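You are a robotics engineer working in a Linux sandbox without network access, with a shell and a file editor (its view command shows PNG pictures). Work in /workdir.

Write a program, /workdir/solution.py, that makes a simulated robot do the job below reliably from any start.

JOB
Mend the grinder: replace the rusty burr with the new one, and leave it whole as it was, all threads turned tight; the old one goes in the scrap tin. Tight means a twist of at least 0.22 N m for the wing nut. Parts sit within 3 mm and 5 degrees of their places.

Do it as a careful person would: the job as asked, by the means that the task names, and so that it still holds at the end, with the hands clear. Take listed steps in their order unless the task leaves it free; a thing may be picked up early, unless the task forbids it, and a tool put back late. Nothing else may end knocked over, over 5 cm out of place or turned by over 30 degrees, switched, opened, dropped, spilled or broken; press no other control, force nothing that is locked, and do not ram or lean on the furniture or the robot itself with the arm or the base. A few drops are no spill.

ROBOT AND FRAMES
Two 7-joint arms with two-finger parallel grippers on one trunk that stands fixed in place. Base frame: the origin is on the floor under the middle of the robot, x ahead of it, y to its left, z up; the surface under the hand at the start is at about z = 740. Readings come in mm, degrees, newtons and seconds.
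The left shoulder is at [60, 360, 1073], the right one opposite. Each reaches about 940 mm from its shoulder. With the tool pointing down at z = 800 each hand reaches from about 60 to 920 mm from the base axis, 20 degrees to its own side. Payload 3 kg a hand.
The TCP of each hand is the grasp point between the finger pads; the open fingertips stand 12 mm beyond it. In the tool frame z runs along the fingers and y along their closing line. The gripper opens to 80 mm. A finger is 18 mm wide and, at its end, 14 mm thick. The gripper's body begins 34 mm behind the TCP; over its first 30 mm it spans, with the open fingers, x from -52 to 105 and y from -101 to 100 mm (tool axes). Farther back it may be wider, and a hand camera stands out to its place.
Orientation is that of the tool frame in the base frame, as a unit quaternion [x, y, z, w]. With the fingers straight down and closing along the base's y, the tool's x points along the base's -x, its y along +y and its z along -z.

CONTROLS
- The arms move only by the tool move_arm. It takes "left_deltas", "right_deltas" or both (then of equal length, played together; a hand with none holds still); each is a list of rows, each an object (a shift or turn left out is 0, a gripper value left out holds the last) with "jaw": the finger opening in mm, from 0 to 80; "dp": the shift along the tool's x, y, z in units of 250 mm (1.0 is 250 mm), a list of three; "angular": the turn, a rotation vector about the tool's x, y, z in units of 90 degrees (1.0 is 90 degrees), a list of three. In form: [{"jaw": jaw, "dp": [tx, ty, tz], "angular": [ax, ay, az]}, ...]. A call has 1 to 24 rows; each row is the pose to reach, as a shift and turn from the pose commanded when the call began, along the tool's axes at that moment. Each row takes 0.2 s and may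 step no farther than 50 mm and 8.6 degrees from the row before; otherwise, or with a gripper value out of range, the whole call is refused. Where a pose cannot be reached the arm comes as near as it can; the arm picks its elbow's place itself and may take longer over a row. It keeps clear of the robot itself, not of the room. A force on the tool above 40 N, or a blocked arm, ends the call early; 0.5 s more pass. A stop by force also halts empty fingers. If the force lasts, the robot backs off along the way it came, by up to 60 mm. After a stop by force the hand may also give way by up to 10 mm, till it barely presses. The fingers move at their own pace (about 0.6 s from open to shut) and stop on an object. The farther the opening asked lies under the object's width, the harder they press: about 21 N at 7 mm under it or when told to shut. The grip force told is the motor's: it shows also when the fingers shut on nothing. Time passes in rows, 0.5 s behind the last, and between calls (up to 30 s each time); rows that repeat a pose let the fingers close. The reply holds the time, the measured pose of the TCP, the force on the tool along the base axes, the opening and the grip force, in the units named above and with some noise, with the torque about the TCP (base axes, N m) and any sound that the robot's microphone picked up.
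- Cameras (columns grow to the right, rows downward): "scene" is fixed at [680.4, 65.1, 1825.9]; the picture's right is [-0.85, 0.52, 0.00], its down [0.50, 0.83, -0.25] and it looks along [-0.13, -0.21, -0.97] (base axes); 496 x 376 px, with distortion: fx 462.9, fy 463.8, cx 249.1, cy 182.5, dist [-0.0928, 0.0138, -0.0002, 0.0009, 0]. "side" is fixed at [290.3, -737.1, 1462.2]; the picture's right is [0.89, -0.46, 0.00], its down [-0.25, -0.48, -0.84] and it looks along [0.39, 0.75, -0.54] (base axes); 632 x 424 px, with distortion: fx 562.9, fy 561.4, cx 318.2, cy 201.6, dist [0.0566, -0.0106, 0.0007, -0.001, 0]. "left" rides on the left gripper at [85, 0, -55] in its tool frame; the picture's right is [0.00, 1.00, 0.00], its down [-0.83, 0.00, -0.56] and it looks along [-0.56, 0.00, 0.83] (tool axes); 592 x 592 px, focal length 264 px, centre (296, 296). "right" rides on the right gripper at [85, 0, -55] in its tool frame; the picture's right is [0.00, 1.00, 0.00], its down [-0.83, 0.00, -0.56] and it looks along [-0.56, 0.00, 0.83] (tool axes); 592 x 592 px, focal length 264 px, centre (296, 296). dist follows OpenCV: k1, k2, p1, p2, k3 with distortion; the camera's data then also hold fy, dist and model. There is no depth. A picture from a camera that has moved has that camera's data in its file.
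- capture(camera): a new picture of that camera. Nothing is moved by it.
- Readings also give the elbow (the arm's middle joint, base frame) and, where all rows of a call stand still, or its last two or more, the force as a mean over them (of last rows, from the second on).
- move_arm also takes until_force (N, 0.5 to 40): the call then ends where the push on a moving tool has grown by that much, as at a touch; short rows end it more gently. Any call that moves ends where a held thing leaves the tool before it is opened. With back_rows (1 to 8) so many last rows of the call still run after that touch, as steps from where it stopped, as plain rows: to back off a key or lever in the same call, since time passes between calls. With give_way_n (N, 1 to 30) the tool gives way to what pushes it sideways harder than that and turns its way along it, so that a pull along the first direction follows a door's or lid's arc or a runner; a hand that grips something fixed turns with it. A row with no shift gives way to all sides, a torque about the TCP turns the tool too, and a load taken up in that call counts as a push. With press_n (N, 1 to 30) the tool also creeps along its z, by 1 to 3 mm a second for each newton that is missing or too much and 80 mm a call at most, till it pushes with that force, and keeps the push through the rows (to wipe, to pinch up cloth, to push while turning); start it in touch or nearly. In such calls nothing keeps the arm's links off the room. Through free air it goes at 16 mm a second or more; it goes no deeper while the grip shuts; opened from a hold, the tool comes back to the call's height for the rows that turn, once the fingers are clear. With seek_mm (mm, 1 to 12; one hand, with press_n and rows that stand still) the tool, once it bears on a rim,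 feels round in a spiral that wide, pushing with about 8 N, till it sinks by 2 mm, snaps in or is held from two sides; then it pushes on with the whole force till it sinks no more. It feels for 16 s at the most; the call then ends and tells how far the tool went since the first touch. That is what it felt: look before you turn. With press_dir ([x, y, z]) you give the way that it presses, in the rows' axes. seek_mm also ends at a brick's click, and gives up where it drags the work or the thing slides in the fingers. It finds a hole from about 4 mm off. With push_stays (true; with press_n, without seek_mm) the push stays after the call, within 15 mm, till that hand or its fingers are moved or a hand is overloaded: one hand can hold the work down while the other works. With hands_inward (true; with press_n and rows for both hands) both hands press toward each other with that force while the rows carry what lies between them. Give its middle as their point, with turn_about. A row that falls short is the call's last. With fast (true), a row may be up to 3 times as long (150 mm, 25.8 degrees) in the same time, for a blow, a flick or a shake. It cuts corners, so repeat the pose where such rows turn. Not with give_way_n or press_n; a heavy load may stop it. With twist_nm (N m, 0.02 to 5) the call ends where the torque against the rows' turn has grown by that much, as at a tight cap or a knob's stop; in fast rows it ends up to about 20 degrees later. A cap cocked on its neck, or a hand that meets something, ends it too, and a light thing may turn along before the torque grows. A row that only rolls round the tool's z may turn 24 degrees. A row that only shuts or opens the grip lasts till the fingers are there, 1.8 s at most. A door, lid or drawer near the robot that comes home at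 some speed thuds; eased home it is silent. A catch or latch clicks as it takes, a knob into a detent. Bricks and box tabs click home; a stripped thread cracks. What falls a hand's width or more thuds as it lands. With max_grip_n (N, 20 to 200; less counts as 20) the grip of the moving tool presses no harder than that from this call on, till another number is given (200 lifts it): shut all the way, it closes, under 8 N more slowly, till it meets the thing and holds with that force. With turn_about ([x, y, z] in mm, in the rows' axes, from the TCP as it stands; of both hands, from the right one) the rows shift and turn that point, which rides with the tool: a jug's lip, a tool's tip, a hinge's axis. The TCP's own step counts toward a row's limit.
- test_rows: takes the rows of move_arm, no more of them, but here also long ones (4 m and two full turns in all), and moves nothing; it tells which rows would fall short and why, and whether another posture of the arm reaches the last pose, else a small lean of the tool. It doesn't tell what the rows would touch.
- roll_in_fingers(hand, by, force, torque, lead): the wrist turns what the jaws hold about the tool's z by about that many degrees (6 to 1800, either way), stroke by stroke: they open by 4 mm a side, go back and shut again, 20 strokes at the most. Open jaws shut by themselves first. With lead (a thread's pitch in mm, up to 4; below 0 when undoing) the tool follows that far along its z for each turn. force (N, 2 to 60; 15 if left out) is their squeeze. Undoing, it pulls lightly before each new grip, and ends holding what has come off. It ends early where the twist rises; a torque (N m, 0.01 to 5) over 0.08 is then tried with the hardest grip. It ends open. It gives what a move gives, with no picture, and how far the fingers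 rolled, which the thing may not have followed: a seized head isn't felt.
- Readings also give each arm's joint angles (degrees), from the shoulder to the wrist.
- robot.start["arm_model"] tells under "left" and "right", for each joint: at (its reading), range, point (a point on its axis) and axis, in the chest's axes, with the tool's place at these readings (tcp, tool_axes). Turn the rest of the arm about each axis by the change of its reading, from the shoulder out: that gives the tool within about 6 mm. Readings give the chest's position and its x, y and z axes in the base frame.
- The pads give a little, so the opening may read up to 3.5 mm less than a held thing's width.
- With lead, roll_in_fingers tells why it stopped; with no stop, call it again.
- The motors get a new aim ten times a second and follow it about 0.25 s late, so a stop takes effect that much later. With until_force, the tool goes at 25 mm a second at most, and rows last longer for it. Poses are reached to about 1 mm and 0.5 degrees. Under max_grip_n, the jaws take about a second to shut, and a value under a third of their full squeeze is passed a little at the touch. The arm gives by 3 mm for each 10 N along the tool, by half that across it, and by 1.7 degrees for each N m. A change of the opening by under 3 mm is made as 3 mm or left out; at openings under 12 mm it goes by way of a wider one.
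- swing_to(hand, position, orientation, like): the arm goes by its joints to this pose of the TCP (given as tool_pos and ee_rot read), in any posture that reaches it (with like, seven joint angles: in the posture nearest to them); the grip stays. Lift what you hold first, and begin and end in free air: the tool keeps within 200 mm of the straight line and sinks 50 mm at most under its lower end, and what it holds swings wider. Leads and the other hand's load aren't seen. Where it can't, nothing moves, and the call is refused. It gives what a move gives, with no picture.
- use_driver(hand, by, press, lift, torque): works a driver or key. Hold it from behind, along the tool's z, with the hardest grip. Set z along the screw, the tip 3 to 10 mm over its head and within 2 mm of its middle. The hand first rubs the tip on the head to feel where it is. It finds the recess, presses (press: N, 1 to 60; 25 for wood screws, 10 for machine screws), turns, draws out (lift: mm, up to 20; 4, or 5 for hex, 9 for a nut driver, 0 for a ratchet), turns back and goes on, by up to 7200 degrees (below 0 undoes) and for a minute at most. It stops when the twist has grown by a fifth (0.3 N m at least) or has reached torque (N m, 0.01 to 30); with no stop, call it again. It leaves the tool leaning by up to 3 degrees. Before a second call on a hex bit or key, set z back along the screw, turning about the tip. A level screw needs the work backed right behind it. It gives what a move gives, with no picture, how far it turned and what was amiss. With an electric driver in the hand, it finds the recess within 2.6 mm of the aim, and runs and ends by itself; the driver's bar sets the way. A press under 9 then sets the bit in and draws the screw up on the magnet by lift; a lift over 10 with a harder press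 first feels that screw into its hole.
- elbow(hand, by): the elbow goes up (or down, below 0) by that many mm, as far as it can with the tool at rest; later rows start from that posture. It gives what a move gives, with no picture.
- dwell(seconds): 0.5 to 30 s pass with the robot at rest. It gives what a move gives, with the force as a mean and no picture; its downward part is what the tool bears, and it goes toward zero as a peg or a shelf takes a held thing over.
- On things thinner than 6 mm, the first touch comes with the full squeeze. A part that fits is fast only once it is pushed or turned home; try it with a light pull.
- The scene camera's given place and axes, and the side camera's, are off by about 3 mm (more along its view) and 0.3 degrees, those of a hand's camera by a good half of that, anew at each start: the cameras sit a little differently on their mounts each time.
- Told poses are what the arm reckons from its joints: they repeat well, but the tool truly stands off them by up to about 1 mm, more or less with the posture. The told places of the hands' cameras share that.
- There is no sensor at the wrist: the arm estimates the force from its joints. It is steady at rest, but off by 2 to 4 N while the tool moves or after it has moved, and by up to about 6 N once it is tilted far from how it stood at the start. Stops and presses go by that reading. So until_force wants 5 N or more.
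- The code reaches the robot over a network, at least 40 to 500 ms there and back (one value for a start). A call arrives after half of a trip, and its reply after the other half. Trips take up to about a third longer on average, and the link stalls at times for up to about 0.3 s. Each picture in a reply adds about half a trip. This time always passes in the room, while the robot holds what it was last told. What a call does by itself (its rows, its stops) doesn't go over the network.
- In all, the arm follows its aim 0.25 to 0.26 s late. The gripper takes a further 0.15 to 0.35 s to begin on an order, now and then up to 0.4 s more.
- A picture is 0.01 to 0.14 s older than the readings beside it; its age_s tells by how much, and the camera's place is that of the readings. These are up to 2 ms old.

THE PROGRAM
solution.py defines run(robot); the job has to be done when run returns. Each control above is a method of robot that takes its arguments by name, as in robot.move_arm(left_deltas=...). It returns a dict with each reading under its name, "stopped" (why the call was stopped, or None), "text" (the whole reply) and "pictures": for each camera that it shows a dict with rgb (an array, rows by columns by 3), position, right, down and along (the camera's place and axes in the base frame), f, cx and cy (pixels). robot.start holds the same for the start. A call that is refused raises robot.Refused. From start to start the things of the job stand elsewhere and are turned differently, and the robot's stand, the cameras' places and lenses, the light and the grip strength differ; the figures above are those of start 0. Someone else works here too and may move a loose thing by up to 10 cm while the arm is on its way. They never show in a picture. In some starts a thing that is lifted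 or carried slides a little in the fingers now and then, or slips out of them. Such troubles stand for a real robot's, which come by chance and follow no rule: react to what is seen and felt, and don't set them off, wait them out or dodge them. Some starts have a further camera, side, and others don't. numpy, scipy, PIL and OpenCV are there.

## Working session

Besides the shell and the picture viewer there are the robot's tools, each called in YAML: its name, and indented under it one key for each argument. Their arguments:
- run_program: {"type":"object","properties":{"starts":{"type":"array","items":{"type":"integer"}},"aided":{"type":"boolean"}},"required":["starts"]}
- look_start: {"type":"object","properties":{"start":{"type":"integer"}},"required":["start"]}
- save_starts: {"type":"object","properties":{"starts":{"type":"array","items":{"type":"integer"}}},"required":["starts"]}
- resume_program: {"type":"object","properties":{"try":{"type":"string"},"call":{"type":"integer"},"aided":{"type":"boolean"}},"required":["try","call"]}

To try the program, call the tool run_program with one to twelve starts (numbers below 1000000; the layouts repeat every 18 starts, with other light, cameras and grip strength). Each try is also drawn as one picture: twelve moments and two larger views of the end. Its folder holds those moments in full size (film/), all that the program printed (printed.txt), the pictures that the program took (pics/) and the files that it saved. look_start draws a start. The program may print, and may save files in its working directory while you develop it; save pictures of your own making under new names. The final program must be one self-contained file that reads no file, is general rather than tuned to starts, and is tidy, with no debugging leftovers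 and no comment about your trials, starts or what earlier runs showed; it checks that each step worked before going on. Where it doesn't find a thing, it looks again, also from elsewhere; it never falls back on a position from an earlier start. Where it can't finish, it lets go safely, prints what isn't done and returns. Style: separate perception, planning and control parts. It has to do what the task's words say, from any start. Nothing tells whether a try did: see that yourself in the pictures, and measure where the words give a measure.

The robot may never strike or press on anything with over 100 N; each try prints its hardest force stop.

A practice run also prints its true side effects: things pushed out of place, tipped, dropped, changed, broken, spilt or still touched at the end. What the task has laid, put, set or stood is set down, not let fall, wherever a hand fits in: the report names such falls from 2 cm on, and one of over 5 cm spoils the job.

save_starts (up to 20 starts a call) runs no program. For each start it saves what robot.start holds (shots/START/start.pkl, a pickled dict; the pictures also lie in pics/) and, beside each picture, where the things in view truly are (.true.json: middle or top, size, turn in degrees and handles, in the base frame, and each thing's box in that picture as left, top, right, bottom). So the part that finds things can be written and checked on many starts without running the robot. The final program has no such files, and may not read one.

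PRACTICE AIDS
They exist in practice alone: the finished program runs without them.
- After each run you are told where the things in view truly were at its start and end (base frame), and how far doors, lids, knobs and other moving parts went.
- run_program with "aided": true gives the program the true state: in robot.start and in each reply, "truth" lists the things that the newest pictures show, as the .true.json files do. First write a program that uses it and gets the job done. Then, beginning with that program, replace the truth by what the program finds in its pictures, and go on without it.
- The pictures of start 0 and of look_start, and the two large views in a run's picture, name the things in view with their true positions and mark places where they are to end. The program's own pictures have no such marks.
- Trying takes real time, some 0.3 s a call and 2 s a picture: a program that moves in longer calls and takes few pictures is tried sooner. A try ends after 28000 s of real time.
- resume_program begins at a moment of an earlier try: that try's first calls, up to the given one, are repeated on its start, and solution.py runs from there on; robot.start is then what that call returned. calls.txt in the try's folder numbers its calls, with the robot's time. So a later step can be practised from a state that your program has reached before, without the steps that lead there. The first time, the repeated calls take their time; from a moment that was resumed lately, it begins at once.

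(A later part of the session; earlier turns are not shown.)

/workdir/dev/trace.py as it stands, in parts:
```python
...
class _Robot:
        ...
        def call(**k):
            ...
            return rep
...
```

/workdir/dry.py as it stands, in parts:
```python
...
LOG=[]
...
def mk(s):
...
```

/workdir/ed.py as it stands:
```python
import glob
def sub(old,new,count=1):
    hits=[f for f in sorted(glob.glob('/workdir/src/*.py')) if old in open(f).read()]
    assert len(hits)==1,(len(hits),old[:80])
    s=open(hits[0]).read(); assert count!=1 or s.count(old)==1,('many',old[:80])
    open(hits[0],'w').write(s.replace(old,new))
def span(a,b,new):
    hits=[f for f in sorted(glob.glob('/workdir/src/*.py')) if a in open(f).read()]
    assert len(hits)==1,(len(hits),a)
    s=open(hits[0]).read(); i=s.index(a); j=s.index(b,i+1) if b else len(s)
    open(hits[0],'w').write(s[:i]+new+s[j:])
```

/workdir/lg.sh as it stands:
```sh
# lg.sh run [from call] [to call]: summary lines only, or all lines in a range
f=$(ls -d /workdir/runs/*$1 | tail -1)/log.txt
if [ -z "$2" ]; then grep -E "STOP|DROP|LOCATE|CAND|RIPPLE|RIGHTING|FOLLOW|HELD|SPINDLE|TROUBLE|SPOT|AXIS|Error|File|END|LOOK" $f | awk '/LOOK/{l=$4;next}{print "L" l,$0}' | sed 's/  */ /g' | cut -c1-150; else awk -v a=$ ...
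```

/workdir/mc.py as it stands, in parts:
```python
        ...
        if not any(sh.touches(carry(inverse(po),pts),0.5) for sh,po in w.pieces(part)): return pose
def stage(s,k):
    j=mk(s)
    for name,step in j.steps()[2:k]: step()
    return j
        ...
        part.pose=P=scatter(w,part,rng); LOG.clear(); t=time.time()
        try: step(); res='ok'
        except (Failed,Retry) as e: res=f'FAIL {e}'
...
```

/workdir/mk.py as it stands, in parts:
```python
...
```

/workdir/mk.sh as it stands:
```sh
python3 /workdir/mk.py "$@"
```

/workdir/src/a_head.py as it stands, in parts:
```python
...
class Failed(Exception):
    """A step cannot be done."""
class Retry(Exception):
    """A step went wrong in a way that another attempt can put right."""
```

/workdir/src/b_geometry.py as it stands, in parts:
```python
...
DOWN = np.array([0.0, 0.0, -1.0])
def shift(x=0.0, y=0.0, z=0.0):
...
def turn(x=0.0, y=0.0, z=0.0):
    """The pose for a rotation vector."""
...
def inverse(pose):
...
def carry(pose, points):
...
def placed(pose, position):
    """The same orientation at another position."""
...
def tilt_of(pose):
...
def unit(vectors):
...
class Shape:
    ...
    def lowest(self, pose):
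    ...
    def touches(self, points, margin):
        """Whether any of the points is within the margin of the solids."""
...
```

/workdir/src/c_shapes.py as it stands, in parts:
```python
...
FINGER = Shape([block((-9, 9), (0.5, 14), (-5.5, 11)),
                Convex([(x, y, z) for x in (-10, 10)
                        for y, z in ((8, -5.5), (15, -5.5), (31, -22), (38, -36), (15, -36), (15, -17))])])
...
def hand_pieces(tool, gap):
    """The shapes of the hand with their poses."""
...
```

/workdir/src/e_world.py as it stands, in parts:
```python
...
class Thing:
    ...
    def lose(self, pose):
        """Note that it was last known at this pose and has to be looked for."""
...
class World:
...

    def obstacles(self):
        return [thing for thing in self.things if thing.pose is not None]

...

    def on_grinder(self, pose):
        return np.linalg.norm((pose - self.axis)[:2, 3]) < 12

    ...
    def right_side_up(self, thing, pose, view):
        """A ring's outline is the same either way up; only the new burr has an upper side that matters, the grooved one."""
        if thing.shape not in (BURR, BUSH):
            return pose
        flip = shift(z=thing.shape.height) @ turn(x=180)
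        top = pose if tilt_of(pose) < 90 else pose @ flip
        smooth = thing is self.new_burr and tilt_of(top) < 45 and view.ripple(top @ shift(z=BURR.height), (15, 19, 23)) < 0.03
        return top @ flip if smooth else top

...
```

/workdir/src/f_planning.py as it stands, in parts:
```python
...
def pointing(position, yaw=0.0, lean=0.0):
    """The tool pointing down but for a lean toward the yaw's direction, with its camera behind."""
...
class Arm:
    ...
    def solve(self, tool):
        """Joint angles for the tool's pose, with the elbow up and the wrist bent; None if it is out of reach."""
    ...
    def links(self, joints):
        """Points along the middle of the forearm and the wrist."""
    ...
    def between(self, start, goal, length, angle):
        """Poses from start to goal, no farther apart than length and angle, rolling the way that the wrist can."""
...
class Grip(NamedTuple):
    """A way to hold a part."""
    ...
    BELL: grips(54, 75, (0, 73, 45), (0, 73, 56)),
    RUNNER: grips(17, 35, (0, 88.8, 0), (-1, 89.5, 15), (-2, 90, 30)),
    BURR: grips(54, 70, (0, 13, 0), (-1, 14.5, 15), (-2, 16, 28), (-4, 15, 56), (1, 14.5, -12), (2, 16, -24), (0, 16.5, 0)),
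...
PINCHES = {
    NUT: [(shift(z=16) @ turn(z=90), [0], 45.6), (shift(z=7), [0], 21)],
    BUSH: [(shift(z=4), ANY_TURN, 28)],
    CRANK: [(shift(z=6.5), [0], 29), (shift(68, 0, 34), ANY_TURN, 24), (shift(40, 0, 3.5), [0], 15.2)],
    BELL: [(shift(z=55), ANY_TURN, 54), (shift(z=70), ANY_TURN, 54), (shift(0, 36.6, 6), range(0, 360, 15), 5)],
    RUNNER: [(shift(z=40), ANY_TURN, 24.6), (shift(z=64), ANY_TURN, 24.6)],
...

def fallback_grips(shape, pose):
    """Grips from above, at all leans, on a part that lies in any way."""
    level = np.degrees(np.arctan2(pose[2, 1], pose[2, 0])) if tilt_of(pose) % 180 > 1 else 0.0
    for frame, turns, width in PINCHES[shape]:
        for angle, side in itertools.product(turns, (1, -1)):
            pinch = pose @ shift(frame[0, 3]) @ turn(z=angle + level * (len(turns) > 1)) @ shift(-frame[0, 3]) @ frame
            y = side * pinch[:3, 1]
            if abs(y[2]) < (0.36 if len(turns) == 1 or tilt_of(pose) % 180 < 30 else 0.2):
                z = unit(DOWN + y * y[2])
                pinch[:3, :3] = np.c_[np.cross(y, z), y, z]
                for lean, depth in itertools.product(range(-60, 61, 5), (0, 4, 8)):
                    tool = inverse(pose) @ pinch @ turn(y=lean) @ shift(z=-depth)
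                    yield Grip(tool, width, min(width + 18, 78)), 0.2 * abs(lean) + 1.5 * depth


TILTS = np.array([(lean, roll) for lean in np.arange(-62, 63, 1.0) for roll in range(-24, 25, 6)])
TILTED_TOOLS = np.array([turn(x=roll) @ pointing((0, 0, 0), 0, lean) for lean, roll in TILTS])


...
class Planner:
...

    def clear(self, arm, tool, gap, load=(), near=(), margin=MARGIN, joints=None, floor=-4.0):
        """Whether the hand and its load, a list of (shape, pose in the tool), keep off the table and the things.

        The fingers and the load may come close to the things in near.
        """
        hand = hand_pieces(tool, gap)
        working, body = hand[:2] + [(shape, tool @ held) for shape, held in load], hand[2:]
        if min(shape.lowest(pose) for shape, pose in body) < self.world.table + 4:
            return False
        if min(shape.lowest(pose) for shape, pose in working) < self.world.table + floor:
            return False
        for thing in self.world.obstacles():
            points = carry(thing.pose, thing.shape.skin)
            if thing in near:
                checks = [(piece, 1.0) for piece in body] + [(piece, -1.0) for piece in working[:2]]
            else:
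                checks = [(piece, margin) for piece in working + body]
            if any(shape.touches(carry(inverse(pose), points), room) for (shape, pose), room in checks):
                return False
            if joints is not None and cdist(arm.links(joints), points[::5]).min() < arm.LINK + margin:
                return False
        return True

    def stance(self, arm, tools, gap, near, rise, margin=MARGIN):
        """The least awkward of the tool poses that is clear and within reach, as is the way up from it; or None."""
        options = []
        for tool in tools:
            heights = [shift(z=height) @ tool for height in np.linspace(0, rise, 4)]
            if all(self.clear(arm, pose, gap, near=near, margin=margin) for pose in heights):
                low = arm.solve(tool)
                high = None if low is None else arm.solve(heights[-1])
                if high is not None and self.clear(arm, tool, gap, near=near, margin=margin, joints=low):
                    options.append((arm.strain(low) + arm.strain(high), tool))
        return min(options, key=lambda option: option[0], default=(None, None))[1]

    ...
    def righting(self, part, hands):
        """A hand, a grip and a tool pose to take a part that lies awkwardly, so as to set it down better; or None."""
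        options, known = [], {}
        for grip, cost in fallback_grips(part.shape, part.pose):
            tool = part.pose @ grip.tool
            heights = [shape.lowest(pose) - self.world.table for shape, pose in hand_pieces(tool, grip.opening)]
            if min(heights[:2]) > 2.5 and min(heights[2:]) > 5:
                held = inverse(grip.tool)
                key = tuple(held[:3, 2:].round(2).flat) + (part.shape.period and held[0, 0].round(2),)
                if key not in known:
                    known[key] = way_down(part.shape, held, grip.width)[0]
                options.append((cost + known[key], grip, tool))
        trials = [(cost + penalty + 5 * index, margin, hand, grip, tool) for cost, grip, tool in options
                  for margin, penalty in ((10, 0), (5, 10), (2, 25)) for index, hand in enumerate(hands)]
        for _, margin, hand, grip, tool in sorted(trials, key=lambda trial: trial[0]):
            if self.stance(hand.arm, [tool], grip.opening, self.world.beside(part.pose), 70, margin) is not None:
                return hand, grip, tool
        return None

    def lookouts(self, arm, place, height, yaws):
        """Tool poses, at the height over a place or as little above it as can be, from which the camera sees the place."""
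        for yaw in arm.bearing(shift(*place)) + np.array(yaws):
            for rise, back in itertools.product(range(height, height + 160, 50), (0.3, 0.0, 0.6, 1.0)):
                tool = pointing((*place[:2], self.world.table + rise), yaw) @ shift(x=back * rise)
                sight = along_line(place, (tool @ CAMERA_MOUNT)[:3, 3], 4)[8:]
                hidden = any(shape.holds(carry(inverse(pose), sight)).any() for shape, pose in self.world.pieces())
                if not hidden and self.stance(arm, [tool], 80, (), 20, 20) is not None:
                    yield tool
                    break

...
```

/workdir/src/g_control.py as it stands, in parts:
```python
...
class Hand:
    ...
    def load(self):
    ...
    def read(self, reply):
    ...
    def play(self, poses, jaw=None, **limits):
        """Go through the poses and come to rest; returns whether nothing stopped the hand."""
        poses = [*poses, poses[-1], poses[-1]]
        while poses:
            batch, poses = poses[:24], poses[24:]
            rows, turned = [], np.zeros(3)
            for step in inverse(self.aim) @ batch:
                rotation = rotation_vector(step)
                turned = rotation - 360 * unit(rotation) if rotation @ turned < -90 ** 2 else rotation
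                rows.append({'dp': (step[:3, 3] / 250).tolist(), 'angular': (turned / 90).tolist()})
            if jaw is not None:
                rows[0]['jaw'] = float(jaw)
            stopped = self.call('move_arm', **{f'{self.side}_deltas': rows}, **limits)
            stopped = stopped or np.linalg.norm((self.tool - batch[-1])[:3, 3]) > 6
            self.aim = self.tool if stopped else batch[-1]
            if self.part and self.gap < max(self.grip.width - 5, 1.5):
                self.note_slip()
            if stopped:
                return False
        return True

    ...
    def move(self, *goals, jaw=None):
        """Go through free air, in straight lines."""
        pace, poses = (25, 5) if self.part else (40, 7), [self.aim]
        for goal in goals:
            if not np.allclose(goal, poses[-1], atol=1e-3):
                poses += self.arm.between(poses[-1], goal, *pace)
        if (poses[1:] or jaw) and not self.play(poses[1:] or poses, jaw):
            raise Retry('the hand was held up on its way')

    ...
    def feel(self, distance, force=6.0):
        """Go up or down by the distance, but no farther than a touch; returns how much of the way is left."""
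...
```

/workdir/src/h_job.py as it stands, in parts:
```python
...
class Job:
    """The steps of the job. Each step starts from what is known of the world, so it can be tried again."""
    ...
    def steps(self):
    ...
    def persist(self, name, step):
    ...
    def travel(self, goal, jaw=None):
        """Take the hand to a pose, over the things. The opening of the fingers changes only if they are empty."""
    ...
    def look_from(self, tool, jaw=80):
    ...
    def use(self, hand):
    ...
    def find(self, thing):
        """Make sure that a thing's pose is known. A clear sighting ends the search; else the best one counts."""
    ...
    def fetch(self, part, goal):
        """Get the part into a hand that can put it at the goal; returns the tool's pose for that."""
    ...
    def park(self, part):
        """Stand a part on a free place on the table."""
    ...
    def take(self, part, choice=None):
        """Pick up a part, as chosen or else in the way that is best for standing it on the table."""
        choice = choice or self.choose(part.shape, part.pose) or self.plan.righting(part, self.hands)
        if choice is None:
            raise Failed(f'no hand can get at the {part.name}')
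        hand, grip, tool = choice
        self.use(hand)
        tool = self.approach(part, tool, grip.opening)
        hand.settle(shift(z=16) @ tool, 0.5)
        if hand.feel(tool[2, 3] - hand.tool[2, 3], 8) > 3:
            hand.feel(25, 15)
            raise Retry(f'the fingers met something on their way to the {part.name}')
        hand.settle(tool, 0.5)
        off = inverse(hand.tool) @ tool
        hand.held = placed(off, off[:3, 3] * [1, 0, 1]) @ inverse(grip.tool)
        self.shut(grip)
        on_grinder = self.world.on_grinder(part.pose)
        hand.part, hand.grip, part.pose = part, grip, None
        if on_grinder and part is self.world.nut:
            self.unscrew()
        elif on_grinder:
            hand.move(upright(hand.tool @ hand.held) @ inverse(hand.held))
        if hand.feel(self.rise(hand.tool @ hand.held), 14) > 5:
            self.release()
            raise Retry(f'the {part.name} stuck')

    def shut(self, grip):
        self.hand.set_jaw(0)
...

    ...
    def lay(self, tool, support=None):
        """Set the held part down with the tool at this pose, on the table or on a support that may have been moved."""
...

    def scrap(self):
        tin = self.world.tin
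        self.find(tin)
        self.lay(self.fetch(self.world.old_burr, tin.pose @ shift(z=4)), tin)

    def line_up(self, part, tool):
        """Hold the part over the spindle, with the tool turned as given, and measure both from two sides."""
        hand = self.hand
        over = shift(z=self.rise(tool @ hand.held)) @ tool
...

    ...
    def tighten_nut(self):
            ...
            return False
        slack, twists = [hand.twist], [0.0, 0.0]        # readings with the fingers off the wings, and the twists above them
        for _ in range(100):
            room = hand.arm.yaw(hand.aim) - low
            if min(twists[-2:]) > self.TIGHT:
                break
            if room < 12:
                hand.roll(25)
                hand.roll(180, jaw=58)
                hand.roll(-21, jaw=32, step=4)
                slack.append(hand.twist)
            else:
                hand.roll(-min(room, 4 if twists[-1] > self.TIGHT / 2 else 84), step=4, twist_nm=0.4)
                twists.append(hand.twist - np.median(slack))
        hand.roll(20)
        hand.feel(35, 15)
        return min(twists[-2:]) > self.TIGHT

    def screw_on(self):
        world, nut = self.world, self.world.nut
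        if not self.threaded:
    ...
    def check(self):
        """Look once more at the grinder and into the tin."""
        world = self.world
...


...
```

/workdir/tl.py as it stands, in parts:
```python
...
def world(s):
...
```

```bash
cd /workdir && grep "tighten_nut r" runs/019_start3/log.txt | tail -16 | sed -E 's/.*\] y(-?[0-9]+) .*gap ([0-9.]+) .*Tz (-?[0-9.]+) J.*/\1:\3(\2)/' | tr '\n' ' '; echo; for r in 019_start3 020_start2 019_start0; do grep "start_nut r" runs/$r/log.txt | cut -c1-110 | sed 's/  */ /g' | tail -3; done; sh lg.sh 020_start6 | grep -E "FOLLOW runner" | cut -c1-110; python3 - <<'E'
from ed import *
span("    def clear(self","    def stance(self, arm",'''    def clear(self, arm, tool, gap, load=(), near=(), margin=MARGIN, joints=None, without=None):
        """Whether the hand and its load, a list of (shape, pose in the tool), keep off the table and the things.

        The fingers and the load may come close to the things in near.
        """
        hand = hand_pieces(tool, gap)
        working, body = hand[:2] + [(shape, tool @ held) for shape, held in load], hand[2:]
        if min(shape.lowest(pose) for shape, pose in body) < self.world.table + 4:
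            return False
        if min(shape.lowest(pose) for shape, pose in working) < self.world.table - 4:
            return False
        for thing in self.world.obstacles(without):
            points = carry(thing.pose, thing.shape.skin)
            if thing in near:
                checks = [(piece, 1.0) for piece in body] + [(piece, -1.0) for piece in working[:2]]
            else:
                checks = [(piece, margin) for piece in working + body]
            if any(shape.touches(carry(inverse(pose), points), room) for (shape, pose), room in checks):
                return False
            if joints is not None and cdist(arm.links(joints), points[::5]).min() < arm.LINK + margin:
                return False
        return True

''')
span("    def obstacles(self","    def on_grinder",'''    def obstacles(self, *left_out):
        return [thing for thing in self.things if thing.pose is not None and thing not in left_out]

    def pieces(self, *left_out):
        return [(thing.shape, thing.pose) for thing in self.obstacles(*left_out)]

''')
sub("    def lookouts(self",'''    def ways_out(self, part):
        """The shifts along the table that take a part farther from the other things, low ones counting less; the best first."""
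        others = np.vstack([carry(pose, shape.skin) for shape, pose in self.world.pieces(part)])
        lowness = np.maximum(0, self.world.table + 60 - others[:, 2])

        def room(way):
            return (np.linalg.norm((others - part.middle - way)[:, :2], axis=1) + lowness).min()

        def free(way):
            return not any(part.shape.touches(carry(inverse(shift(*way * share - DOWN) @ part.pose), others), -1.0)
                           for share in (0.25, 0.5, 0.75, 1.0))

        ways = [length * turn(z=angle)[:3, 0] for angle in range(0, 360, 15) for length in (30, 70)]
        return sorted((way for way in ways if room(way) > room(0) + 3 and free(way)), key=room, reverse=True)

    def pushing(self, part, hands):
        """A hand, an opening and the tool's first and last pose to push a cornered part out with a fingertip; or None."""
        points = carry(part.pose, part.shape.skin)
        low = points[points[:, 2] < points[:, 2].min() + 14]
        for margin, way in itertools.product((6, 2.5), self.ways_out(part)):
            ahead = unit(way)
            lane = low[np.abs(np.cross(low - low.mean(0), ahead)[:, 2]) < 16]
            back = low.mean(0) - ahead * (((low.mean(0) - lane) @ ahead).max(initial=0) + 4)
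            for (lean, roll, gap, finger), yaw in itertools.product(POKES, range(0, 360, 15)):
                tool = turn(z=yaw) @ turn(x=roll) @ pointing((0, 0, 0), 0, lean)
                corners = np.array([carry(pose, FINGER.corners) for _, pose in hand_pieces(tool, gap)[:2]])[finger].reshape(-1, 3)
                tip = corners[corners[:, 2] < corners[:, 2].min() + 20]
                front = tip.mean(0) + ahead * ((tip - tip.mean(0)) @ ahead).max()
                first = placed(tool, [*(back - front)[:2], low[:, 2].min() + 3 - corners[:, 2].min()])
                sweep = [shift(*(way + 4 * ahead) * share) @ first for share in (0, 1, 0.5, 0.25, 0.75)]
                if all(self.clear(None, pose, gap, margin=margin, without=part) for pose in [*sweep, shift(z=50) @ sweep[1]]):
                    for hand in hands:
                        if hand.arm.solve(sweep[1]) is not None and self.stance(hand.arm, [first], gap, [part], 70, margin) is not None:
                            return hand, gap, first, sweep[1]
        return None

    def lookouts(self''')
sub('''TILTS = np.array(''','''# Ways to hold the hand for a push: its lean and its roll, the opening, and the finger or fingers that push.
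POKES = [(lean, roll, gap, finger) for lean in (0, 15, -15, 30, -30, 45, 58)
         for roll, gap, finger in ((0, 0, [0, 1]), (0, 78, 0), (0, 78, 1), (-20, 78, 0), (20, 78, 1))]

TILTS = np.array(''')
sub('''        if choice is None:
            raise Failed(f'no hand can get at the {part.name}')
''','''        if choice is None:
            self.push_out(part)
            raise Retry(f'the {part.name} had to be pushed into the open')
''')
sub('''    def shut(self, grip):''','''    def push_out(self, part):
        """Push a part that the fingers cannot get round toward the open table."""
        push = None if self.world.on_grinder(part.pose) else self.plan.pushing(part, self.hands)
        if push is None:
            raise Failed(f'no hand can get at the {part.name}')
        hand, gap, first, last = push
        self.use(hand)
        self.travel(shift(z=40) @ first, gap)
        if hand.feel(-40, 8) < 3:
            hand.play(hand.arm.between(hand.aim, last, 4, 5), until_force=10)
        part.lose(shift(*(hand.tool - first)[:2, 3]) @ part.pose)
        hand.feel(50, 15)

    def shut(self, grip):''')
sub('''            stopped = stopped or np.linalg.norm((self.tool - batch[-1])[:3, 3]) > 6
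''','''            if not stopped and np.linalg.norm((self.tool - batch[-1])[:3, 3]) > 4:
                self.call('dwell', seconds=1.0)
                stopped = np.linalg.norm((self.tool - batch[-1])[:3, 3]) > 6
''')
sub("if (poses[1:] or jaw) and","if (poses[1:] or jaw is not None) and")
sub("(0, 88.8, 0), (-1, 89.5, 15), (-2, 90, 30)","(0, 90, 0), (-1, 90.5, 15), (-2, 91, 30)")
sub("(15, 19, 23)) < 0.03","(15, 19, 23)) < 0.06")
span("        slack, twists = [hand.twist]","        hand.roll(20)",'''        slack, twists = [hand.twist], [0.0, 0.0]        # readings with the fingers off the wings, and the twists above them
        short_steps = 0                                 # left to go, once the nut has been felt to bear
        for _ in range(120):
            room = hand.arm.yaw(hand.aim) - low
            if min(twists[-2:]) > self.TIGHT:
                break
            if room < 12:
                hand.roll(25)
                hand.roll(180, jaw=58)
                hand.roll(-21, jaw=32, step=4)
                slack.append(hand.twist)
                continue
            if short_steps or twists[-1] > self.TIGHT / 2:
                hand.roll(-3)
                short_steps = max(0, short_steps - 1)
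            elif not hand.roll(-min(room, 84), step=4, twist_nm=0.4):
                short_steps = 8
            twists.append(hand.twist - np.median(slack))
''')
span("    def scrap(self):","    def line_up",'''    def scrap(self):
        tin, burr = self.world.tin, self.world.old_burr
        self.find(tin)
        self.lay(self.fetch(burr, tin.pose @ shift(z=4)), tin)
        if (np.abs(carry(inverse(tin.pose), burr.middle)) > [34, 24, 18]).any():
            raise Retry('the rusty burr does not lie in the tin')

''')
sub("Look once more at the grinder and into the tin.","Look once more at the whole grinder.")
s=open('mc.py').read()
s=s.replace("def stage(s,k):",'''def push_out(j,part):
    t=time.time(); push=j.plan.pushing(part,j.hands)
    if push is None: raise Failed('no push')
    h,gap,a,b=push; way=(b-a)[:3,3]; part.pose=shift(*way-4*unit(way))@part.pose; LOG.append(f'PUSH{way[:2].round()} g{gap} l{180-tilt_of(a):.0f} {time.time()-t:.0f}s')
Job.push_out=push_out
def stage(s,k):''').replace("try: step(); res='ok'","try: j.persist(name,step); res='ok'")
open('mc.py','w').write(s)
open('mc2.py','w').write('''from mc import *
import contextlib,io
for f in sorted(glob.glob('mcf/*.pkl'))[int(sys.argv[1])::2]:
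    s,name,pn,poses=pickle.load(open(f,'rb')); j=mk(s); w=j.world
    for t in w.things: t.pose=poses[t.name]
    part=[t for t in w.things if t.name==pn][0]; P=part.pose; LOG.clear(); t=time.time()
    try:
        with contextlib.redirect_stdout(io.StringIO()): j.persist(name,dict(j.steps())[name]); res='ok'
    except (Failed,Retry) as e: res=f'FAIL {e}'
    print(s,name[-8:],'t%.0f'%tilt_of(P),(carry(P,part.shape.middle)-w.axis[:3,3])[:2].round(),res,' '.join(LOG)[:130],'%.0fs'%(time.time()-t),flush=True)
''')
E
(timeout 560 python3 mc2.py 0 > o1.txt 2>&1 &  timeout 560 python3 mc2.py 1 > o2.txt 2>&1; wait); cat o1.txt o2.txt
```

```text
57:0.37(25.4) 52:-0.05(31.6) 49:0.12(31.0) 49:-0.05(29.8) 44:0.25(31.3) 44:0.25(29.4) 40:0.35(31.0) 40:0.37(29.4) 37:0.5(32.2) 37:0.34(30.4) 37:0.42(29.4) 34:0.48(32.5) 35:0.9(28.2) 31:0.66(32.2) 51:-0.11(31.6) 51:-0.26(31.6) 
c410 897s screw_on.start_nut r [ 670.7 -138.5 947. ] y215 l0 e [ 0.4 0.4 -0.2] gap 45.3 F [-0.3 -2. 1.2]
c411 899s screw_on.start_nut r [ 670.8 -138.7 945. ] y215 l0 e [0.5 0.2 5.8] gap 45.3 F [-0.4 -0.4 2.9] Tz
c413 909s screw_on.start_nut r [ 669.9 -138.1 944.5] y-85 l0 e [-0.1 0.1 0.8] gap 45.0 F [-0.2 -2.3 4. ]
c518 1210s screw_on.start_nut r [ 668.7 -140.2 946.5] y215 l5 e [-0.1 0.1 -0.4] gap 45.1 F [-0.1 -0.9 0.3
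c519 1212s screw_on.start_nut r [ 668.6 -140. 943. ] y215 l5 e [-0.2 0.3 4.1] gap 45.1 F [-0.3 0. 0.4
c521 1222s screw_on.start_nut r [ 669.7 -140.5 941.6] y-85 l5 e [ 1.1 -0.6 -0.1] gap 45.1 F [ 4.2 0.6 -0.3
c426 854s screw_on.start_nut r [ 671.1 -189.9 946.2] y211 l0 e [ 1. 0.1 -1. ] gap 45.5 F [0.9 1.6 1.5] Tz
c427 855s screw_on.start_nut r [ 671. -189.6 943.8] y211 l0 e [0.9 0.4 4.6] gap 45.5 F [1.3 2.8 2.1] Tz 0.
c429 865s screw_on.start_nut r [ 670.2 -189.1 942.6] y-89 l0 e [-0.5 0.3 0.1] gap 45.5 F [2.9 3.9 0.1] Tz
L19 c143 354s FOLLOW runner True 0.65 [ 670.1 -190. 816.8] y-90.0 t0.0 err [ 0.1 0. -0.2] tyaw -90 ttilt 0
L21 c163 396s FOLLOW runner True 0.64 [ 509.8 -580.9 739.5] y15.5 t0.0 err [ 0.8 0.1 -0.5] tyaw -165 ttilt 0
L40 c259 638s FOLLOW runner True 0.64 [ 510. -580.8 738.6] y15.7 t0.0 err [ 1. 0.2 -1.4] tyaw -165 ttilt 0
L41 c261 641s FOLLOW runner True 0.62 [ 510.2 -580.7 738.4] y15.9 t0.0 err [ 1.2 0.3 -1.6] tyaw -165 ttilt 0
L42 c270 660s FOLLOW runner True 0.63 [ 511. -581.1 738.2] y-0.6 t0.0 err [ 1. 0.9 -1.8] tyaw -179 ttilt 0
L43 c272 663s FOLLOW runner True 0.55 [ 510.6 -581.6 738.9] y0.8 t0.0 err [ 0.6 0.4 -1.1] tyaw -179 ttilt 0
L47 c295 715s FOLLOW runner True 0.59 [ 669.7 -189.2 816.6] y89.0 t0.0 err [-0.3 0.8 -0.4] tyaw -90 ttilt 0
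L57 c339 811s FOLLOW runner False 0.41 [ 669.7 -189.2 816.6] y89.0 t0.0 err [-0.3 0.8 -0.4] tyaw -90 ttilt 0
0 the bush t0 [61. 30.] FAIL no push  10s
0 the bell t105 [  49. -104.] FAIL no push PUSH[34.  0.] g78 l15 14s 47s
0 wing nut t90 [-74. -18.] FAIL no push  17s
10 e runner t100 [-35. -88.] ok PUSH[-74.   0.] g78 l25 2s runne:r5 ->590,-540 t43>0 runne:r0 4s
10 he crank t156 [-21. -56.] ok PUSH[-34.   0.] g78 l36 10s crank:r55 ->722,-432 t39>0 13s
10 wing nut t90 [  64. -122.] FAIL could not take off the wing nut PUSH[ 19. -71.] g0 l30 2s PUSH[-37. -64.] g78 l20 2s PUSH[-37. -64.] g0 l0 0s PUSH[-52. -52.] g0 l0 0s PUSH[-37. -64.] g0 l0 0s PU 6s
13  the tin t0 [130.  66.] FAIL no push  89s
13 wing nut t134 [-30.  78.] FAIL could not take off the wing nut PUSH[-33.  -9.] g78 l25 8s PUSH[19. 71.] g78 l15 0s wing :l0 ->570,49 t95>90 PUSH[-52. -52.] g0 l0 0s PUSH[-64. -37.] g0 l0 0s PUS 10s
2 he crank t84 [48. 40.] ok PUSH[-17.  29.] g78 l36 6s PUSH[ 71. -19.] g78 l25 2s crank:r0 ->756,-341 t22>0 9s
4 new burr t0 [ 97. -23.] ok PUSH[17. 29.] g78 l0 4s PUSH[ 0. 74.] g78 l25 4s new b:l24 ->bell new b:r56 76s
7 the bush t0 [121.  21.] FAIL no push PUSH[ -9. -33.] g78 l15 27s 41s
0 he crank t156 [ 50. 141.] FAIL no push  57s
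0 the bush t0 [-16. -98.] ok PUSH[-64. -37.] g78 l30 2s bush:r0 ->590,-400 2s
10 the bush t0 [107. -17.] ok PUSH[  0. -74.] g78 l20 15s PUSH[  0. -74.] g78 l20 1s bush:r20 18s
10 the bell t105 [ 50. 141.] FAIL no push PUSH[33.  9.] g78 l20 1s 21s
10 e runner t102 [  64. -101.] ok PUSH[33. -9.] g78 l20 0s runne:r10 ->579,-582 t102>102 runne:r50 ->590,-540 t6>0 4s
13 the bush t0 [59. 54.] FAIL no push  19s
13 the bush t0 [123.  -9.] FAIL no push  33s
2 he crank t84 [ 45. 142.] ok PUSH[74.  0.] g0 l0 0s crank:r5 ->756,-341 t27>0 crank:r0 2s
4 the bush t0 [59. 54.] FAIL no push  18s
4 wing nut t90 [ -1. -89.] FAIL no push PUSH[33. -9.] g78 l30 9s PUSH[71. 19.] g78 l30 2s 19s
7 wing nut t90 [-33.  80.] FAIL no push PUSH[-74.   0.] g78 l15 3s PUSH[37. 64.] g0 l0 0s PUSH[ 9. 33.] g0 l0 0s 4s
```

```bash
cd /workdir && python3 - <<'E'
from ed import *
sub("for lean in (0, 15, -15, 30, -30, 45, 58)","for lean in (0, -15, 15, -30, -45, -60)")
span("def fallback_grips","# Ways to hold the hand",'''def fallback_grips(shape, pose):
    """Grips from above with a level closing line, at all leans, on a part that lies in any way; each with a cost."""
    level = np.degrees(np.arctan2(pose[2, 1], pose[2, 0])) if tilt_of(pose) % 180 > 1 else 0.0
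    for frame, turns, width in PINCHES[shape]:
        for angle, side in itertools.product(turns, (1, -1)):
            pinch = pose @ shift(frame[0, 3]) @ turn(z=angle + level * (len(turns) > 1)) @ shift(-frame[0, 3]) @ frame
            x, y, slope = side * pinch[:3, 1]
            if abs(slope) < (0.45 if len(turns) == 1 or tilt_of(pose) % 180 < 30 else 0.2):
                opening = min(width + 18, 78)
                for lean, depth in itertools.product(range(-60, 61, 5), (0, 8)):
                    tool = pointing(pinch[:3, 3], np.degrees(np.arctan2(-x, y)), lean) @ shift(z=-depth)
                    rise = max(0, shape.lowest(pose) + 2.2 - FINGER.lowest(hand_pieces(tool, opening)[0][1]))
                    if rise + depth < 13:
                        cost = 0.2 * abs(lean) + 1.5 * depth + rise + 30 * abs(slope)
                        yield Grip(inverse(pose) @ shift(z=rise) @ tool, width, opening), cost


''')
sub("if min(heights[:2]) > 2.5 and min(heights[2:]) > 5:","if min(heights[:2]) > 0.5 and min(heights[2:]) > 5:")
open('mc3.py','w').write('''from mc import *
import contextlib,io
j=mk(3); w=j.world; base={t:t.pose for t in w.things}
for part in (w.nut,w.bush,w.crank,w.bell,w.runner,w.new_burr):
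  for rest in part.shape.rests[1:]+([shift(z=13)@turn(x=180)] if part is w.new_burr else []):
    for yaw in (20,130,250):
        for t in w.things: t.pose=base[t]
        for h in j.hands: h.aim=h.tool=h.home; h.part=None
        part.pose=shift(560,-380,740)@turn(z=yaw)@rest; LOG.clear(); t=time.time()
        try: j.park(part); res=''
        except (Failed,Retry) as e: res=f'FAIL {e}'
        import re
        print(part.name,'t%.0f'%tilt_of(rest),yaw,res,re.sub(r'->\\S+ ','',' '.join(LOG)+' ').replace(part.name[:5],'')[:110],flush=True)
''')
E
(timeout 570 sh -c "python3 mc2.py 0; python3 mc2.py 1" > o1.txt 2>&1 &  timeout 560 python3 mc3.py > o2.txt 2>&1; wait); cut -c1-110 o1.txt; cat o2.txt
```

```text
0 the bush t0 [61. 30.] FAIL no push  10s
0 the bell t105 [  49. -104.] FAIL no push PUSH[34.  0.] g78 l15 14s 45s
0 wing nut t90 [-74. -18.] ok wing :r30 ->490,-60 t11>0 1s
10 e runner t100 [-35. -88.] ok PUSH[-74.   0.] g78 l15 1s runne:r0 ->590,-540 t38>0 runne:r0 3s
10 he crank t156 [-21. -56.] FAIL no push  11s
10 wing nut t90 [  64. -122.] ok wing :r25 ->575,-29 t90>90 wing :r30 ->570,-20 t11>0 2s
13  the tin t0 [130.  66.] FAIL no push  107s
13 wing nut t134 [-30.  78.] ok PUSH[-74.   0.] g0 l45 2s wing :l45 noIK [624.  48. 921.] y-11 l45 ->568,52 t1
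2 he crank t84 [48. 40.] ok PUSH[-17.  29.] g78 l36 6s PUSH[74.  0.] g0 l45 2s crank:r10 ->756,-341 t12>0 9s
4 new burr t0 [ 97. -23.] ok PUSH[17. 29.] g78 l0 4s PUSH[ 0. 74.] g78 l25 4s new b:l24 ->bell new b:r56 86s
7 the bush t0 [121.  21.] FAIL no push PUSH[ -9. -33.] g78 l15 24s 47s
0 he crank t156 [ 50. 141.] FAIL no push  52s
0 the bush t0 [-16. -98.] ok bush:r30 ->590,-400 3s
10 the bush t0 [107. -17.] ok PUSH[  0. -74.] g78 l20 14s PUSH[  0. -74.] g78 l20 1s bush:r20 39s
10 the bell t105 [ 50. 141.] FAIL no push PUSH[33.  9.] g78 l20 1s 14s
10 e runner t102 [  64. -101.] ok PUSH[33. -9.] g78 l20 0s runne:r10 ->633,-540 t102>102 runne:r30 ->590,-540 
13 the bush t0 [59. 54.] FAIL no push  22s
13 the bush t0 [123.  -9.] FAIL no push  46s
2 he crank t84 [ 45. 142.] ok PUSH[74.  0.] g0 l0 0s crank:r5 ->756,-341 t27>0 crank:r0 3s
4 the bush t0 [59. 54.] FAIL no push  20s
4 wing nut t90 [ -1. -89.] ok PUSH[33. -9.] g78 l30 8s PUSH[ 64. -37.] g78 l45 2s PUSH[-19. -71.] g78 l15 1s w
7 wing nut t90 [-33.  80.] ok PUSH[-74.   0.] g78 l15 3s wing :r30 ->570,-360 t11>0 4s
wing nut t90 20  :r30 t11>0 
wing nut t90 130  :r30 t11>0 
wing nut t90 250  :r25 t15>0 
wing nut t90 20  :r30 t11>0 
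wing nut t90 130  :r30 t11>0 
wing nut t90 250  noIK [ 547. -371.  859.] y-35 l30 :r30 noIK [ 547. -371.  847.] y-35 l30 t11>0 
wing nut t134 20  :r0 t95>90 :r30 t11>0 
wing nut t134 130  :r0 t95>90 :r30 t11>0 
wing nut t134 250  :r0 t95>90 :r30 t11>0 
wing nut t180 20  :r30 t96>0 
wing nut t180 130  :r30 t96>0 
wing nut t180 250  :r30 t96>0 
bush t90 20  :r45 t34>0 
bush t90 130  :r40 t36>0 
bush t90 250  :r30 t40>0 
crank t84 20  :r25 
crank t84 130  :r25 
crank t84 250  :r25 
crank t84 20  :r25 
crank t84 130  noIK [ 522. -399.  909.] y26 l19 :r25 noIK [ 494. -343.  882.] y34 l25 noIK [ 498. -344.  882.] y36 l22 
crank t84 250  :r25 
crank t156 20  :r60 t34>0 
crank t156 130  noIK [ 563. -393.  894.] y-46 l42 :r45 noIK [ 558. -378.  896.] y-50 l45 noIK [ 562. -379.  932.] y-51 l41 t49
crank t156 250  :r60 t34>0 
bell t90 20  :r35 
bell t90 130  :r25 t3>0 
bell t90 250  noIK [ 522. -409.  908.] y-16 l16 :r20 noIK [ 494. -356.  868.] y-20 l20 noIK [ 494. -349.  925.] y-17 l18 t8>
bell t105 20  :r60 
bell t105 130  :r25 t18>0 
bell t105 250  :l40 t3>0 
bell t180 20  :r20 t105>105 :r60 
bell t180 130  :r20 t105>105 :r45 
bell t180 250  :r20 t105>105 :r50 
runner t102 20  :r45 
runner t102 130  :r30 t10>0 
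runner t102 250  :r25 noIK [ 522. -359.  893.] y-17 l23 t15>0 
runner t100 20  :r45 
runner t100 130  :r30 t8>0 
runner t100 250  :r30 noIK [ 518. -356.  893.] y34 l19 t8>0 
new burr t90 20  :r55 t16>0 
new burr t90 130  :r35 t18>0 
new burr t90 250  :r30 t18>0 
new burr t180 20  :r30 t93>90 :r55 t16>0 
new burr t180 130  :r30 t93>90 :r55 t16>0 
new burr t180 250  :r30 t93>90 :r55 t16>0 
```

```bash
cd /workdir && sh mk.sh && cat > rs.sh <<'E'
# rs.sh RUN : compact trouble summary for all starts of a run
for d in /workdir/runs/$1_start*; do echo "== $(basename $d) $(grep -c . $d/log.txt) $(grep AXIS $d/log.txt | tail -1 | sed 's/.*AXIS//;s/ y.*//')"; sh /workdir/lg.sh $(basename $d) | grep -E "STOP|TROUBLE|LOCATE|ONSP|RIGHTING|RIPPLE|Error" | grep -v -E "tighten_nut|ONSPINDLE wing nut True.*91[234]\.|slipped out" | sed 's/stopped in row.*hand)//;s/the commanded.*//;s/^L[0-9]* //;s/the held thing left the tool/SLIP/;s/lay.look_from.travel/lay/' | cut -c1-${2:-105}; grep "tighten_nut r" $d/log.txt | tail -9 | head -7 | sed -E 's/.*\] y(-?[0-9]+) .*Tz (-?[0-9.]+) J.*/\1:\2/' | tr '\n' ' '; echo; done
E
```

```text
(no output)
```

run_program:
  starts: [10,11,12,13,14,15,16,17]
  aided: true

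```text
start 10: the program ran to its end; ended at 1259 s after 445 calls; force stops 1, the hardest at 40 N; side effects: none; picture: runs/021_start10/film.png
truly, at the start (base frame, mm): burr middle [806.0, -142.0, 746.0], turned -36.0 degrees; grinder runner middle [720.0, -190.0, 861.0], turned -90.0 degrees; grinder bell middle [720.0, -190.0, 841.0], turned -90.0 degrees; grinder crank middle [720.0, -223.0, 916.0], turned -90.0 degrees; brass bush middle [720.0, -190.0, 909.0], turned -90.0 degrees; wing nut middle [720.0, -190.0, 924.0], turned -90.0 degrees; scrap tin top [755.0, 93.0, 744.0], turned -80.0 degrees
truly, at the end (base frame, mm): burr middle [720.0, -191.0, 811.0], turned 158.0 degrees; grinder runner middle [720.0, -190.0, 861.0], turned -90.0 degrees; grinder bell middle [720.0, -190.0, 841.0], turned -92.0 degrees; grinder crank middle [750.0, -400.0, 764.0], turned 159.0 degrees; brass bush middle [549.0, -40.0, 744.0], turned -105.0 degrees; wing nut middle [568.0, -361.0, 751.0], turned 137.0 degrees; rusty burr middle [754.0, 94.0, 750.0], turned -23.0 degrees; scrap tin top [755.0, 93.0, 744.0], turned -80.0 degrees; folded teal t-shirt middle [572.0, 705.0, 771.0], turned -89.0 degrees; folded teal t-shirt middle [575.0, 709.0, 750.0], turned -91.0 degrees
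fit the crank: the crank slipped out of the fingers
fit the crank: the hand was held up on its way
fit the crank: the hand was held up on its way
fit the crank: the hand was held up on its way
fit the crank: the hand was held up on its way
fit the crank: the hand was held up on its way
fit the crank: the hand was held up on its way
fit the crank: the hand was held up on its way
fit the crank: the hand was held up on its way
fit the crank: the hand was held up on its way
Stopped: could not fit the crank. Not done: fit the crank; fit the bush; screw the wing nut tight; check the work.

start 11: the program ran to its end; ended at 880 s after 426 calls; force stops 0; side effects: none; picture: runs/021_start11/film.png
truly, at the start (base frame, mm): burr middle [611.0, -138.0, 746.0], turned -69.0 degrees; grinder runner middle [820.0, -140.0, 861.0], turned -90.0 degrees; grinder bell middle [820.0, -140.0, 841.0], turned -90.0 degrees; grinder crank middle [820.0, -173.0, 916.0], turned -90.0 degrees; brass bush middle [820.0, -140.0, 909.0], turned -90.0 degrees; wing nut middle [820.0, -140.0, 924.0], turned -90.0 degrees; scrap tin top [756.0, -2.0, 744.0], turned -169.0 degrees
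truly, at the end (base frame, mm): burr middle [820.0, -140.0, 811.0], turned -90.0 degrees; grinder runner middle [820.0, -140.0, 861.0], turned -90.0 degrees; grinder bell middle [821.0, -139.0, 841.0], turned -87.0 degrees; grinder crank middle [915.0, -343.0, 749.0], turned -22.0 degrees; brass bush middle [629.0, -259.0, 744.0], turned -39.0 degrees; wing nut middle [710.0, -340.0, 751.0], turned 135.0 degrees; rusty burr middle [754.0, -1.0, 750.0], turned -48.0 degrees; scrap tin top [756.0, -2.0, 744.0], turned -169.0 degrees; scrap tin middle [756.0, -2.0, 752.0], turned -169.0 degrees; grinder leaflet middle [1071.0, -27.0, 873.0], turned -90.0 degrees; folded teal t-shirt middle [672.0, 755.0, 771.0], turned -89.0 degrees; folded teal t-shirt middle [675.0, 759.0, 750.0], turned -91.0 degrees
take off the bush: the bush slipped out of the fingers
fit the crank: the hand was held up on its way
fit the crank: the hand was held up on its way
fit the crank: the hand was held up on its way
fit the crank: the hand was held up on its way
fit the crank: the hand was held up on its way
fit the crank: the hand was held up on its way
fit the crank: the hand was held up on its way
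fit the crank: the hand was held up on its way
fit the crank: the hand was held up on its way
fit the crank: the hand was held up on its way
Stopped: could not fit the crank. Not done: fit the crank; fit the bush; screw the wing nut tight; check the work.
set down what is held: the hand was held up on its way
set down what is held: the hand was held up on its way
set down what is held: the hand was held up on its way
set down what is held: the hand was held up on its way
set down what is held: the hand was held up on its way
set down what is held: the hand was held up on its way
set down what is held: the hand was held up on its way
set down what is held: the hand was held up on its way
set down what is held: the hand was held up on its way
set down what is held: the hand was held up on its way
Stopped: could not set down what is held.
withdraw: the hand was held up on its way
withdraw: the hand was held up on its way
withdraw: the hand was held up on its way
withdraw: the hand was held up on its way
withdraw: the hand was held up on its way
withdraw: the hand was held up on its way
withdraw: the hand was held up on its way
withdraw: the hand was held up on its way
withdraw: the hand was held up on its way
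withdraw: the hand was held up on its way
Stopped: could not withdraw.

start 12: the program ran to its end; ended at 1105 s after 514 calls; force stops 0; side effects: none; picture: runs/021_start12/film.png
truly, at the start (base frame, mm): burr middle [607.0, -71.0, 746.0], turned 165.0 degrees; grinder runner middle [670.0, -190.0, 861.0], turned -90.0 degrees; grinder bell middle [670.0, -190.0, 841.0], turned -90.0 degrees; grinder crank middle [670.0, -223.0, 916.0], turned -90.0 degrees; brass bush middle [670.0, -190.0, 909.0], turned -90.0 degrees; wing nut middle [670.0, -190.0, 924.0], turned -90.0 degrees; scrap tin top [775.0, 82.0, 744.0], turned -65.0 degrees
truly, at the end (base frame, mm): burr middle [670.0, -189.0, 811.0], turned 120.0 degrees; grinder runner middle [670.0, -189.0, 861.0], turned -90.0 degrees; grinder bell middle [670.0, -189.0, 841.0], turned -92.0 degrees; grinder crank middle [670.0, -222.0, 916.0], turned -90.0 degrees; brass bush middle [671.0, -189.0, 909.0], turned -91.0 degrees; wing nut middle [670.0, -190.0, 924.0], turned 13.0 degrees; rusty burr middle [777.0, 82.0, 750.0], turned -34.0 degrees; scrap tin top [775.0, 82.0, 744.0], turned -65.0 degrees; folded teal t-shirt middle [522.0, 705.0, 771.0], turned -89.0 degrees; folded teal t-shirt middle [525.0, 710.0, 750.0], turned -91.0 degrees
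put the rusty burr in the tin: the rusty burr has shifted in the fingers
Done: the new burr is fitted, the nut is tight and the rusty burr is in the tin.

start 13: the program ran to its end; ended at 750 s after 305 calls; force stops 0; side effects: none; picture: runs/021_start13/film.png
truly, at the start (base frame, mm): burr middle [769.0, -170.0, 746.0], turned 23.0 degrees; grinder runner middle [770.0, -40.0, 861.0], turned -90.0 degrees; grinder bell middle [770.0, -40.0, 841.0], turned -90.0 degrees; grinder crank middle [770.0, -73.0, 916.0], turned -90.0 degrees; brass bush middle [770.0, -40.0, 909.0], turned -90.0 degrees; wing nut middle [770.0, -40.0, 924.0], turned -90.0 degrees; scrap tin top [632.0, 192.0, 744.0], turned -120.0 degrees
truly, at the end (base frame, mm): burr middle [770.0, -40.0, 811.0], turned -7.0 degrees; grinder runner middle [749.0, -480.0, 784.0], turned -150.0 degrees; grinder bell middle [471.0, 59.0, 781.0], turned -17.0 degrees; grinder crank middle [650.0, -301.0, 764.0], turned 90.0 degrees; brass bush middle [530.0, -40.0, 744.0], turned -105.0 degrees; wing nut middle [570.0, -141.0, 751.0], turned 168.0 degrees; rusty burr middle [629.0, 194.0, 750.0], turned 31.0 degrees; scrap tin top [632.0, 192.0, 744.0], turned -120.0 degrees
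put the rusty burr in the tin: the rusty burr has shifted in the fingers
fit the runner: the hand was held up on its way
fit the runner: the hand was held up on its way
fit the runner: the hand was held up on its way
fit the runner: the hand was held up on its way
fit the runner: the hand was held up on its way
fit the runner: the hand was held up on its way
fit the runner: the hand was held up on its way
fit the runner: the hand was held up on its way
fit the runner: the hand was held up on its way
fit the runner: the hand was held up on its way
Stopped: could not fit the runner. Not done: fit the runner; fit the bell; fit the crank; fit the bush; screw the wing nut tight; check the work.

start 14: the program ran to its end; ended at 901 s after 394 calls; force stops 0; side effects: none; picture: runs/021_start14/film.png
truly, at the start (base frame, mm): burr middle [585.0, 32.0, 746.0], turned -63.0 degrees; grinder runner middle [670.0, -140.0, 861.0], turned -90.0 degrees; grinder bell middle [670.0, -140.0, 841.0], turned -90.0 degrees; grinder crank middle [670.0, -173.0, 916.0], turned -90.0 degrees; brass bush middle [670.0, -140.0, 909.0], turned -90.0 degrees; wing nut middle [670.0, -140.0, 924.0], turned -90.0 degrees; scrap tin top [721.0, 58.0, 744.0], turned -82.0 degrees; scrap tin middle [721.0, 58.0, 752.0], turned -82.0 degrees
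truly, at the end (base frame, mm): burr middle [671.0, -140.0, 811.0], turned -123.0 degrees; grinder runner middle [670.0, -139.0, 861.0], turned -91.0 degrees; grinder bell middle [670.0, -140.0, 841.0], turned -102.0 degrees; grinder crank middle [669.0, -177.0, 915.0], turned -90.0 degrees; brass bush middle [729.0, -361.0, 744.0], turned -135.0 degrees; wing nut middle [569.0, -341.0, 751.0], turned 137.0 degrees; rusty burr middle [722.0, 59.0, 750.0], turned 7.0 degrees; scrap tin top [722.0, 58.0, 744.0], turned -82.0 degrees; folded teal t-shirt middle [522.0, 755.0, 771.0], turned -89.0 degrees
fit the new burr: the new burr is not where it was
fit the crank: the crank is not where it was
fit the crank: the crank is not where it was
fit the crank: the crank is not where it was
fit the crank: the crank is not where it was
fit the crank: the crank is not where it was
fit the crank: the crank is not where it was
fit the crank: the crank is not where it was
fit the crank: the crank is not where it was
fit the crank: the crank is not where it was
fit the crank: the crank is not where it was
Stopped: could not fit the crank. Not done: fit the crank; fit the bush; screw the wing nut tight; check the work.

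start 15: the program ran to its end; ended at 1358 s after 536 calls; force stops 0; side effects: none; picture: runs/021_start15/film.png
truly, at the start (base frame, mm): burr middle [651.0, -131.0, 746.0], turned 151.0 degrees; grinder runner middle [720.0, 10.0, 861.0], turned -90.0 degrees; grinder bell middle [720.0, 10.0, 841.0], turned -90.0 degrees; grinder crank middle [720.0, -23.0, 916.0], turned -90.0 degrees; brass bush middle [720.0, 10.0, 909.0], turned -90.0 degrees; wing nut middle [720.0, 10.0, 924.0], turned -90.0 degrees; scrap tin top [645.0, 279.0, 744.0], turned -102.0 degrees
truly, at the end (base frame, mm): burr middle [720.0, 10.0, 811.0], turned 76.0 degrees; grinder runner middle [719.0, 11.0, 861.0], turned -90.0 degrees; grinder bell middle [719.0, 10.0, 841.0], turned -94.0 degrees; grinder crank middle [719.0, -22.0, 916.0], turned -91.0 degrees; brass bush middle [721.0, 11.0, 909.0], turned -91.0 degrees; wing nut middle [720.0, 10.0, 924.0], turned 32.0 degrees; rusty burr middle [648.0, 280.0, 750.0], turned 3.0 degrees; scrap tin top [645.0, 279.0, 744.0], turned -102.0 degrees; folded teal t-shirt middle [572.0, 905.0, 771.0], turned -89.0 degrees
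fit the crank: the crank is not where it was
Done: the new burr is fitted, the nut is tight and the rusty burr is in the tin.

start 16: the program ran to its end; ended at 1258 s after 526 calls; force stops 0; side effects: none; picture: runs/021_start16/film.png
truly, at the start (base frame, mm): burr middle [515.0, -106.0, 746.0], turned 60.0 degrees; grinder runner middle [670.0, -240.0, 861.0], turned -90.0 degrees; grinder bell middle [670.0, -240.0, 841.0], turned -90.0 degrees; grinder crank middle [670.0, -273.0, 916.0], turned -90.0 degrees; brass bush middle [670.0, -240.0, 909.0], turned -90.0 degrees; wing nut middle [670.0, -240.0, 924.0], turned -90.0 degrees; scrap tin top [642.0, -86.0, 744.0], turned 80.0 degrees
truly, at the end (base frame, mm): burr middle [670.0, -239.0, 811.0], turned 60.0 degrees; grinder runner middle [670.0, -239.0, 861.0], turned -90.0 degrees; grinder bell middle [670.0, -239.0, 841.0], turned -94.0 degrees; grinder crank middle [670.0, -272.0, 916.0], turned -90.0 degrees; brass bush middle [671.0, -239.0, 909.0], turned -71.0 degrees; wing nut middle [670.0, -240.0, 924.0], turned 14.0 degrees; rusty burr middle [644.0, -82.0, 750.0], turned -100.0 degrees; scrap tin top [643.0, -86.0, 744.0], turned 80.0 degrees
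fit the crank: the crank is not where it was
fit the bush: the bush had shifted
Done: the new burr is fitted, the nut is tight and the rusty burr is in the tin.

start 17: the program ran to its end; ended at 1303 s after 493 calls; force stops 0; side effects: none; picture: runs/021_start17/film.png
truly, at the start (base frame, mm): burr middle [505.0, -163.0, 746.0], turned -54.0 degrees; grinder runner middle [670.0, -190.0, 861.0], turned -90.0 degrees; grinder bell middle [670.0, -190.0, 841.0], turned -90.0 degrees; grinder crank middle [670.0, -223.0, 916.0], turned -90.0 degrees; brass bush middle [670.0, -190.0, 909.0], turned -90.0 degrees; wing nut middle [670.0, -190.0, 924.0], turned -90.0 degrees; scrap tin top [681.0, 18.0, 744.0], turned -179.0 degrees
truly, at the end (base frame, mm): burr middle [669.0, -190.0, 811.0], turned -24.0 degrees; grinder runner middle [671.0, -189.0, 861.0], turned -91.0 degrees; grinder bell middle [669.0, -191.0, 841.0], turned -93.0 degrees; grinder crank middle [670.0, -222.0, 916.0], turned -91.0 degrees; brass bush middle [671.0, -190.0, 909.0], turned -92.0 degrees; wing nut middle [670.0, -190.0, 924.0], turned 21.0 degrees; rusty burr middle [679.0, 20.0, 750.0], turned -88.0 degrees; scrap tin top [681.0, 18.0, 744.0], turned -179.0 degrees; folded teal t-shirt middle [522.0, 705.0, 771.0], turned -89.0 degrees; folded teal t-shirt middle [525.0, 709.0, 750.0], turned -91.0 degrees
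Done: the new burr is fitted, the nut is tight and the rusty burr is in the tin.
```

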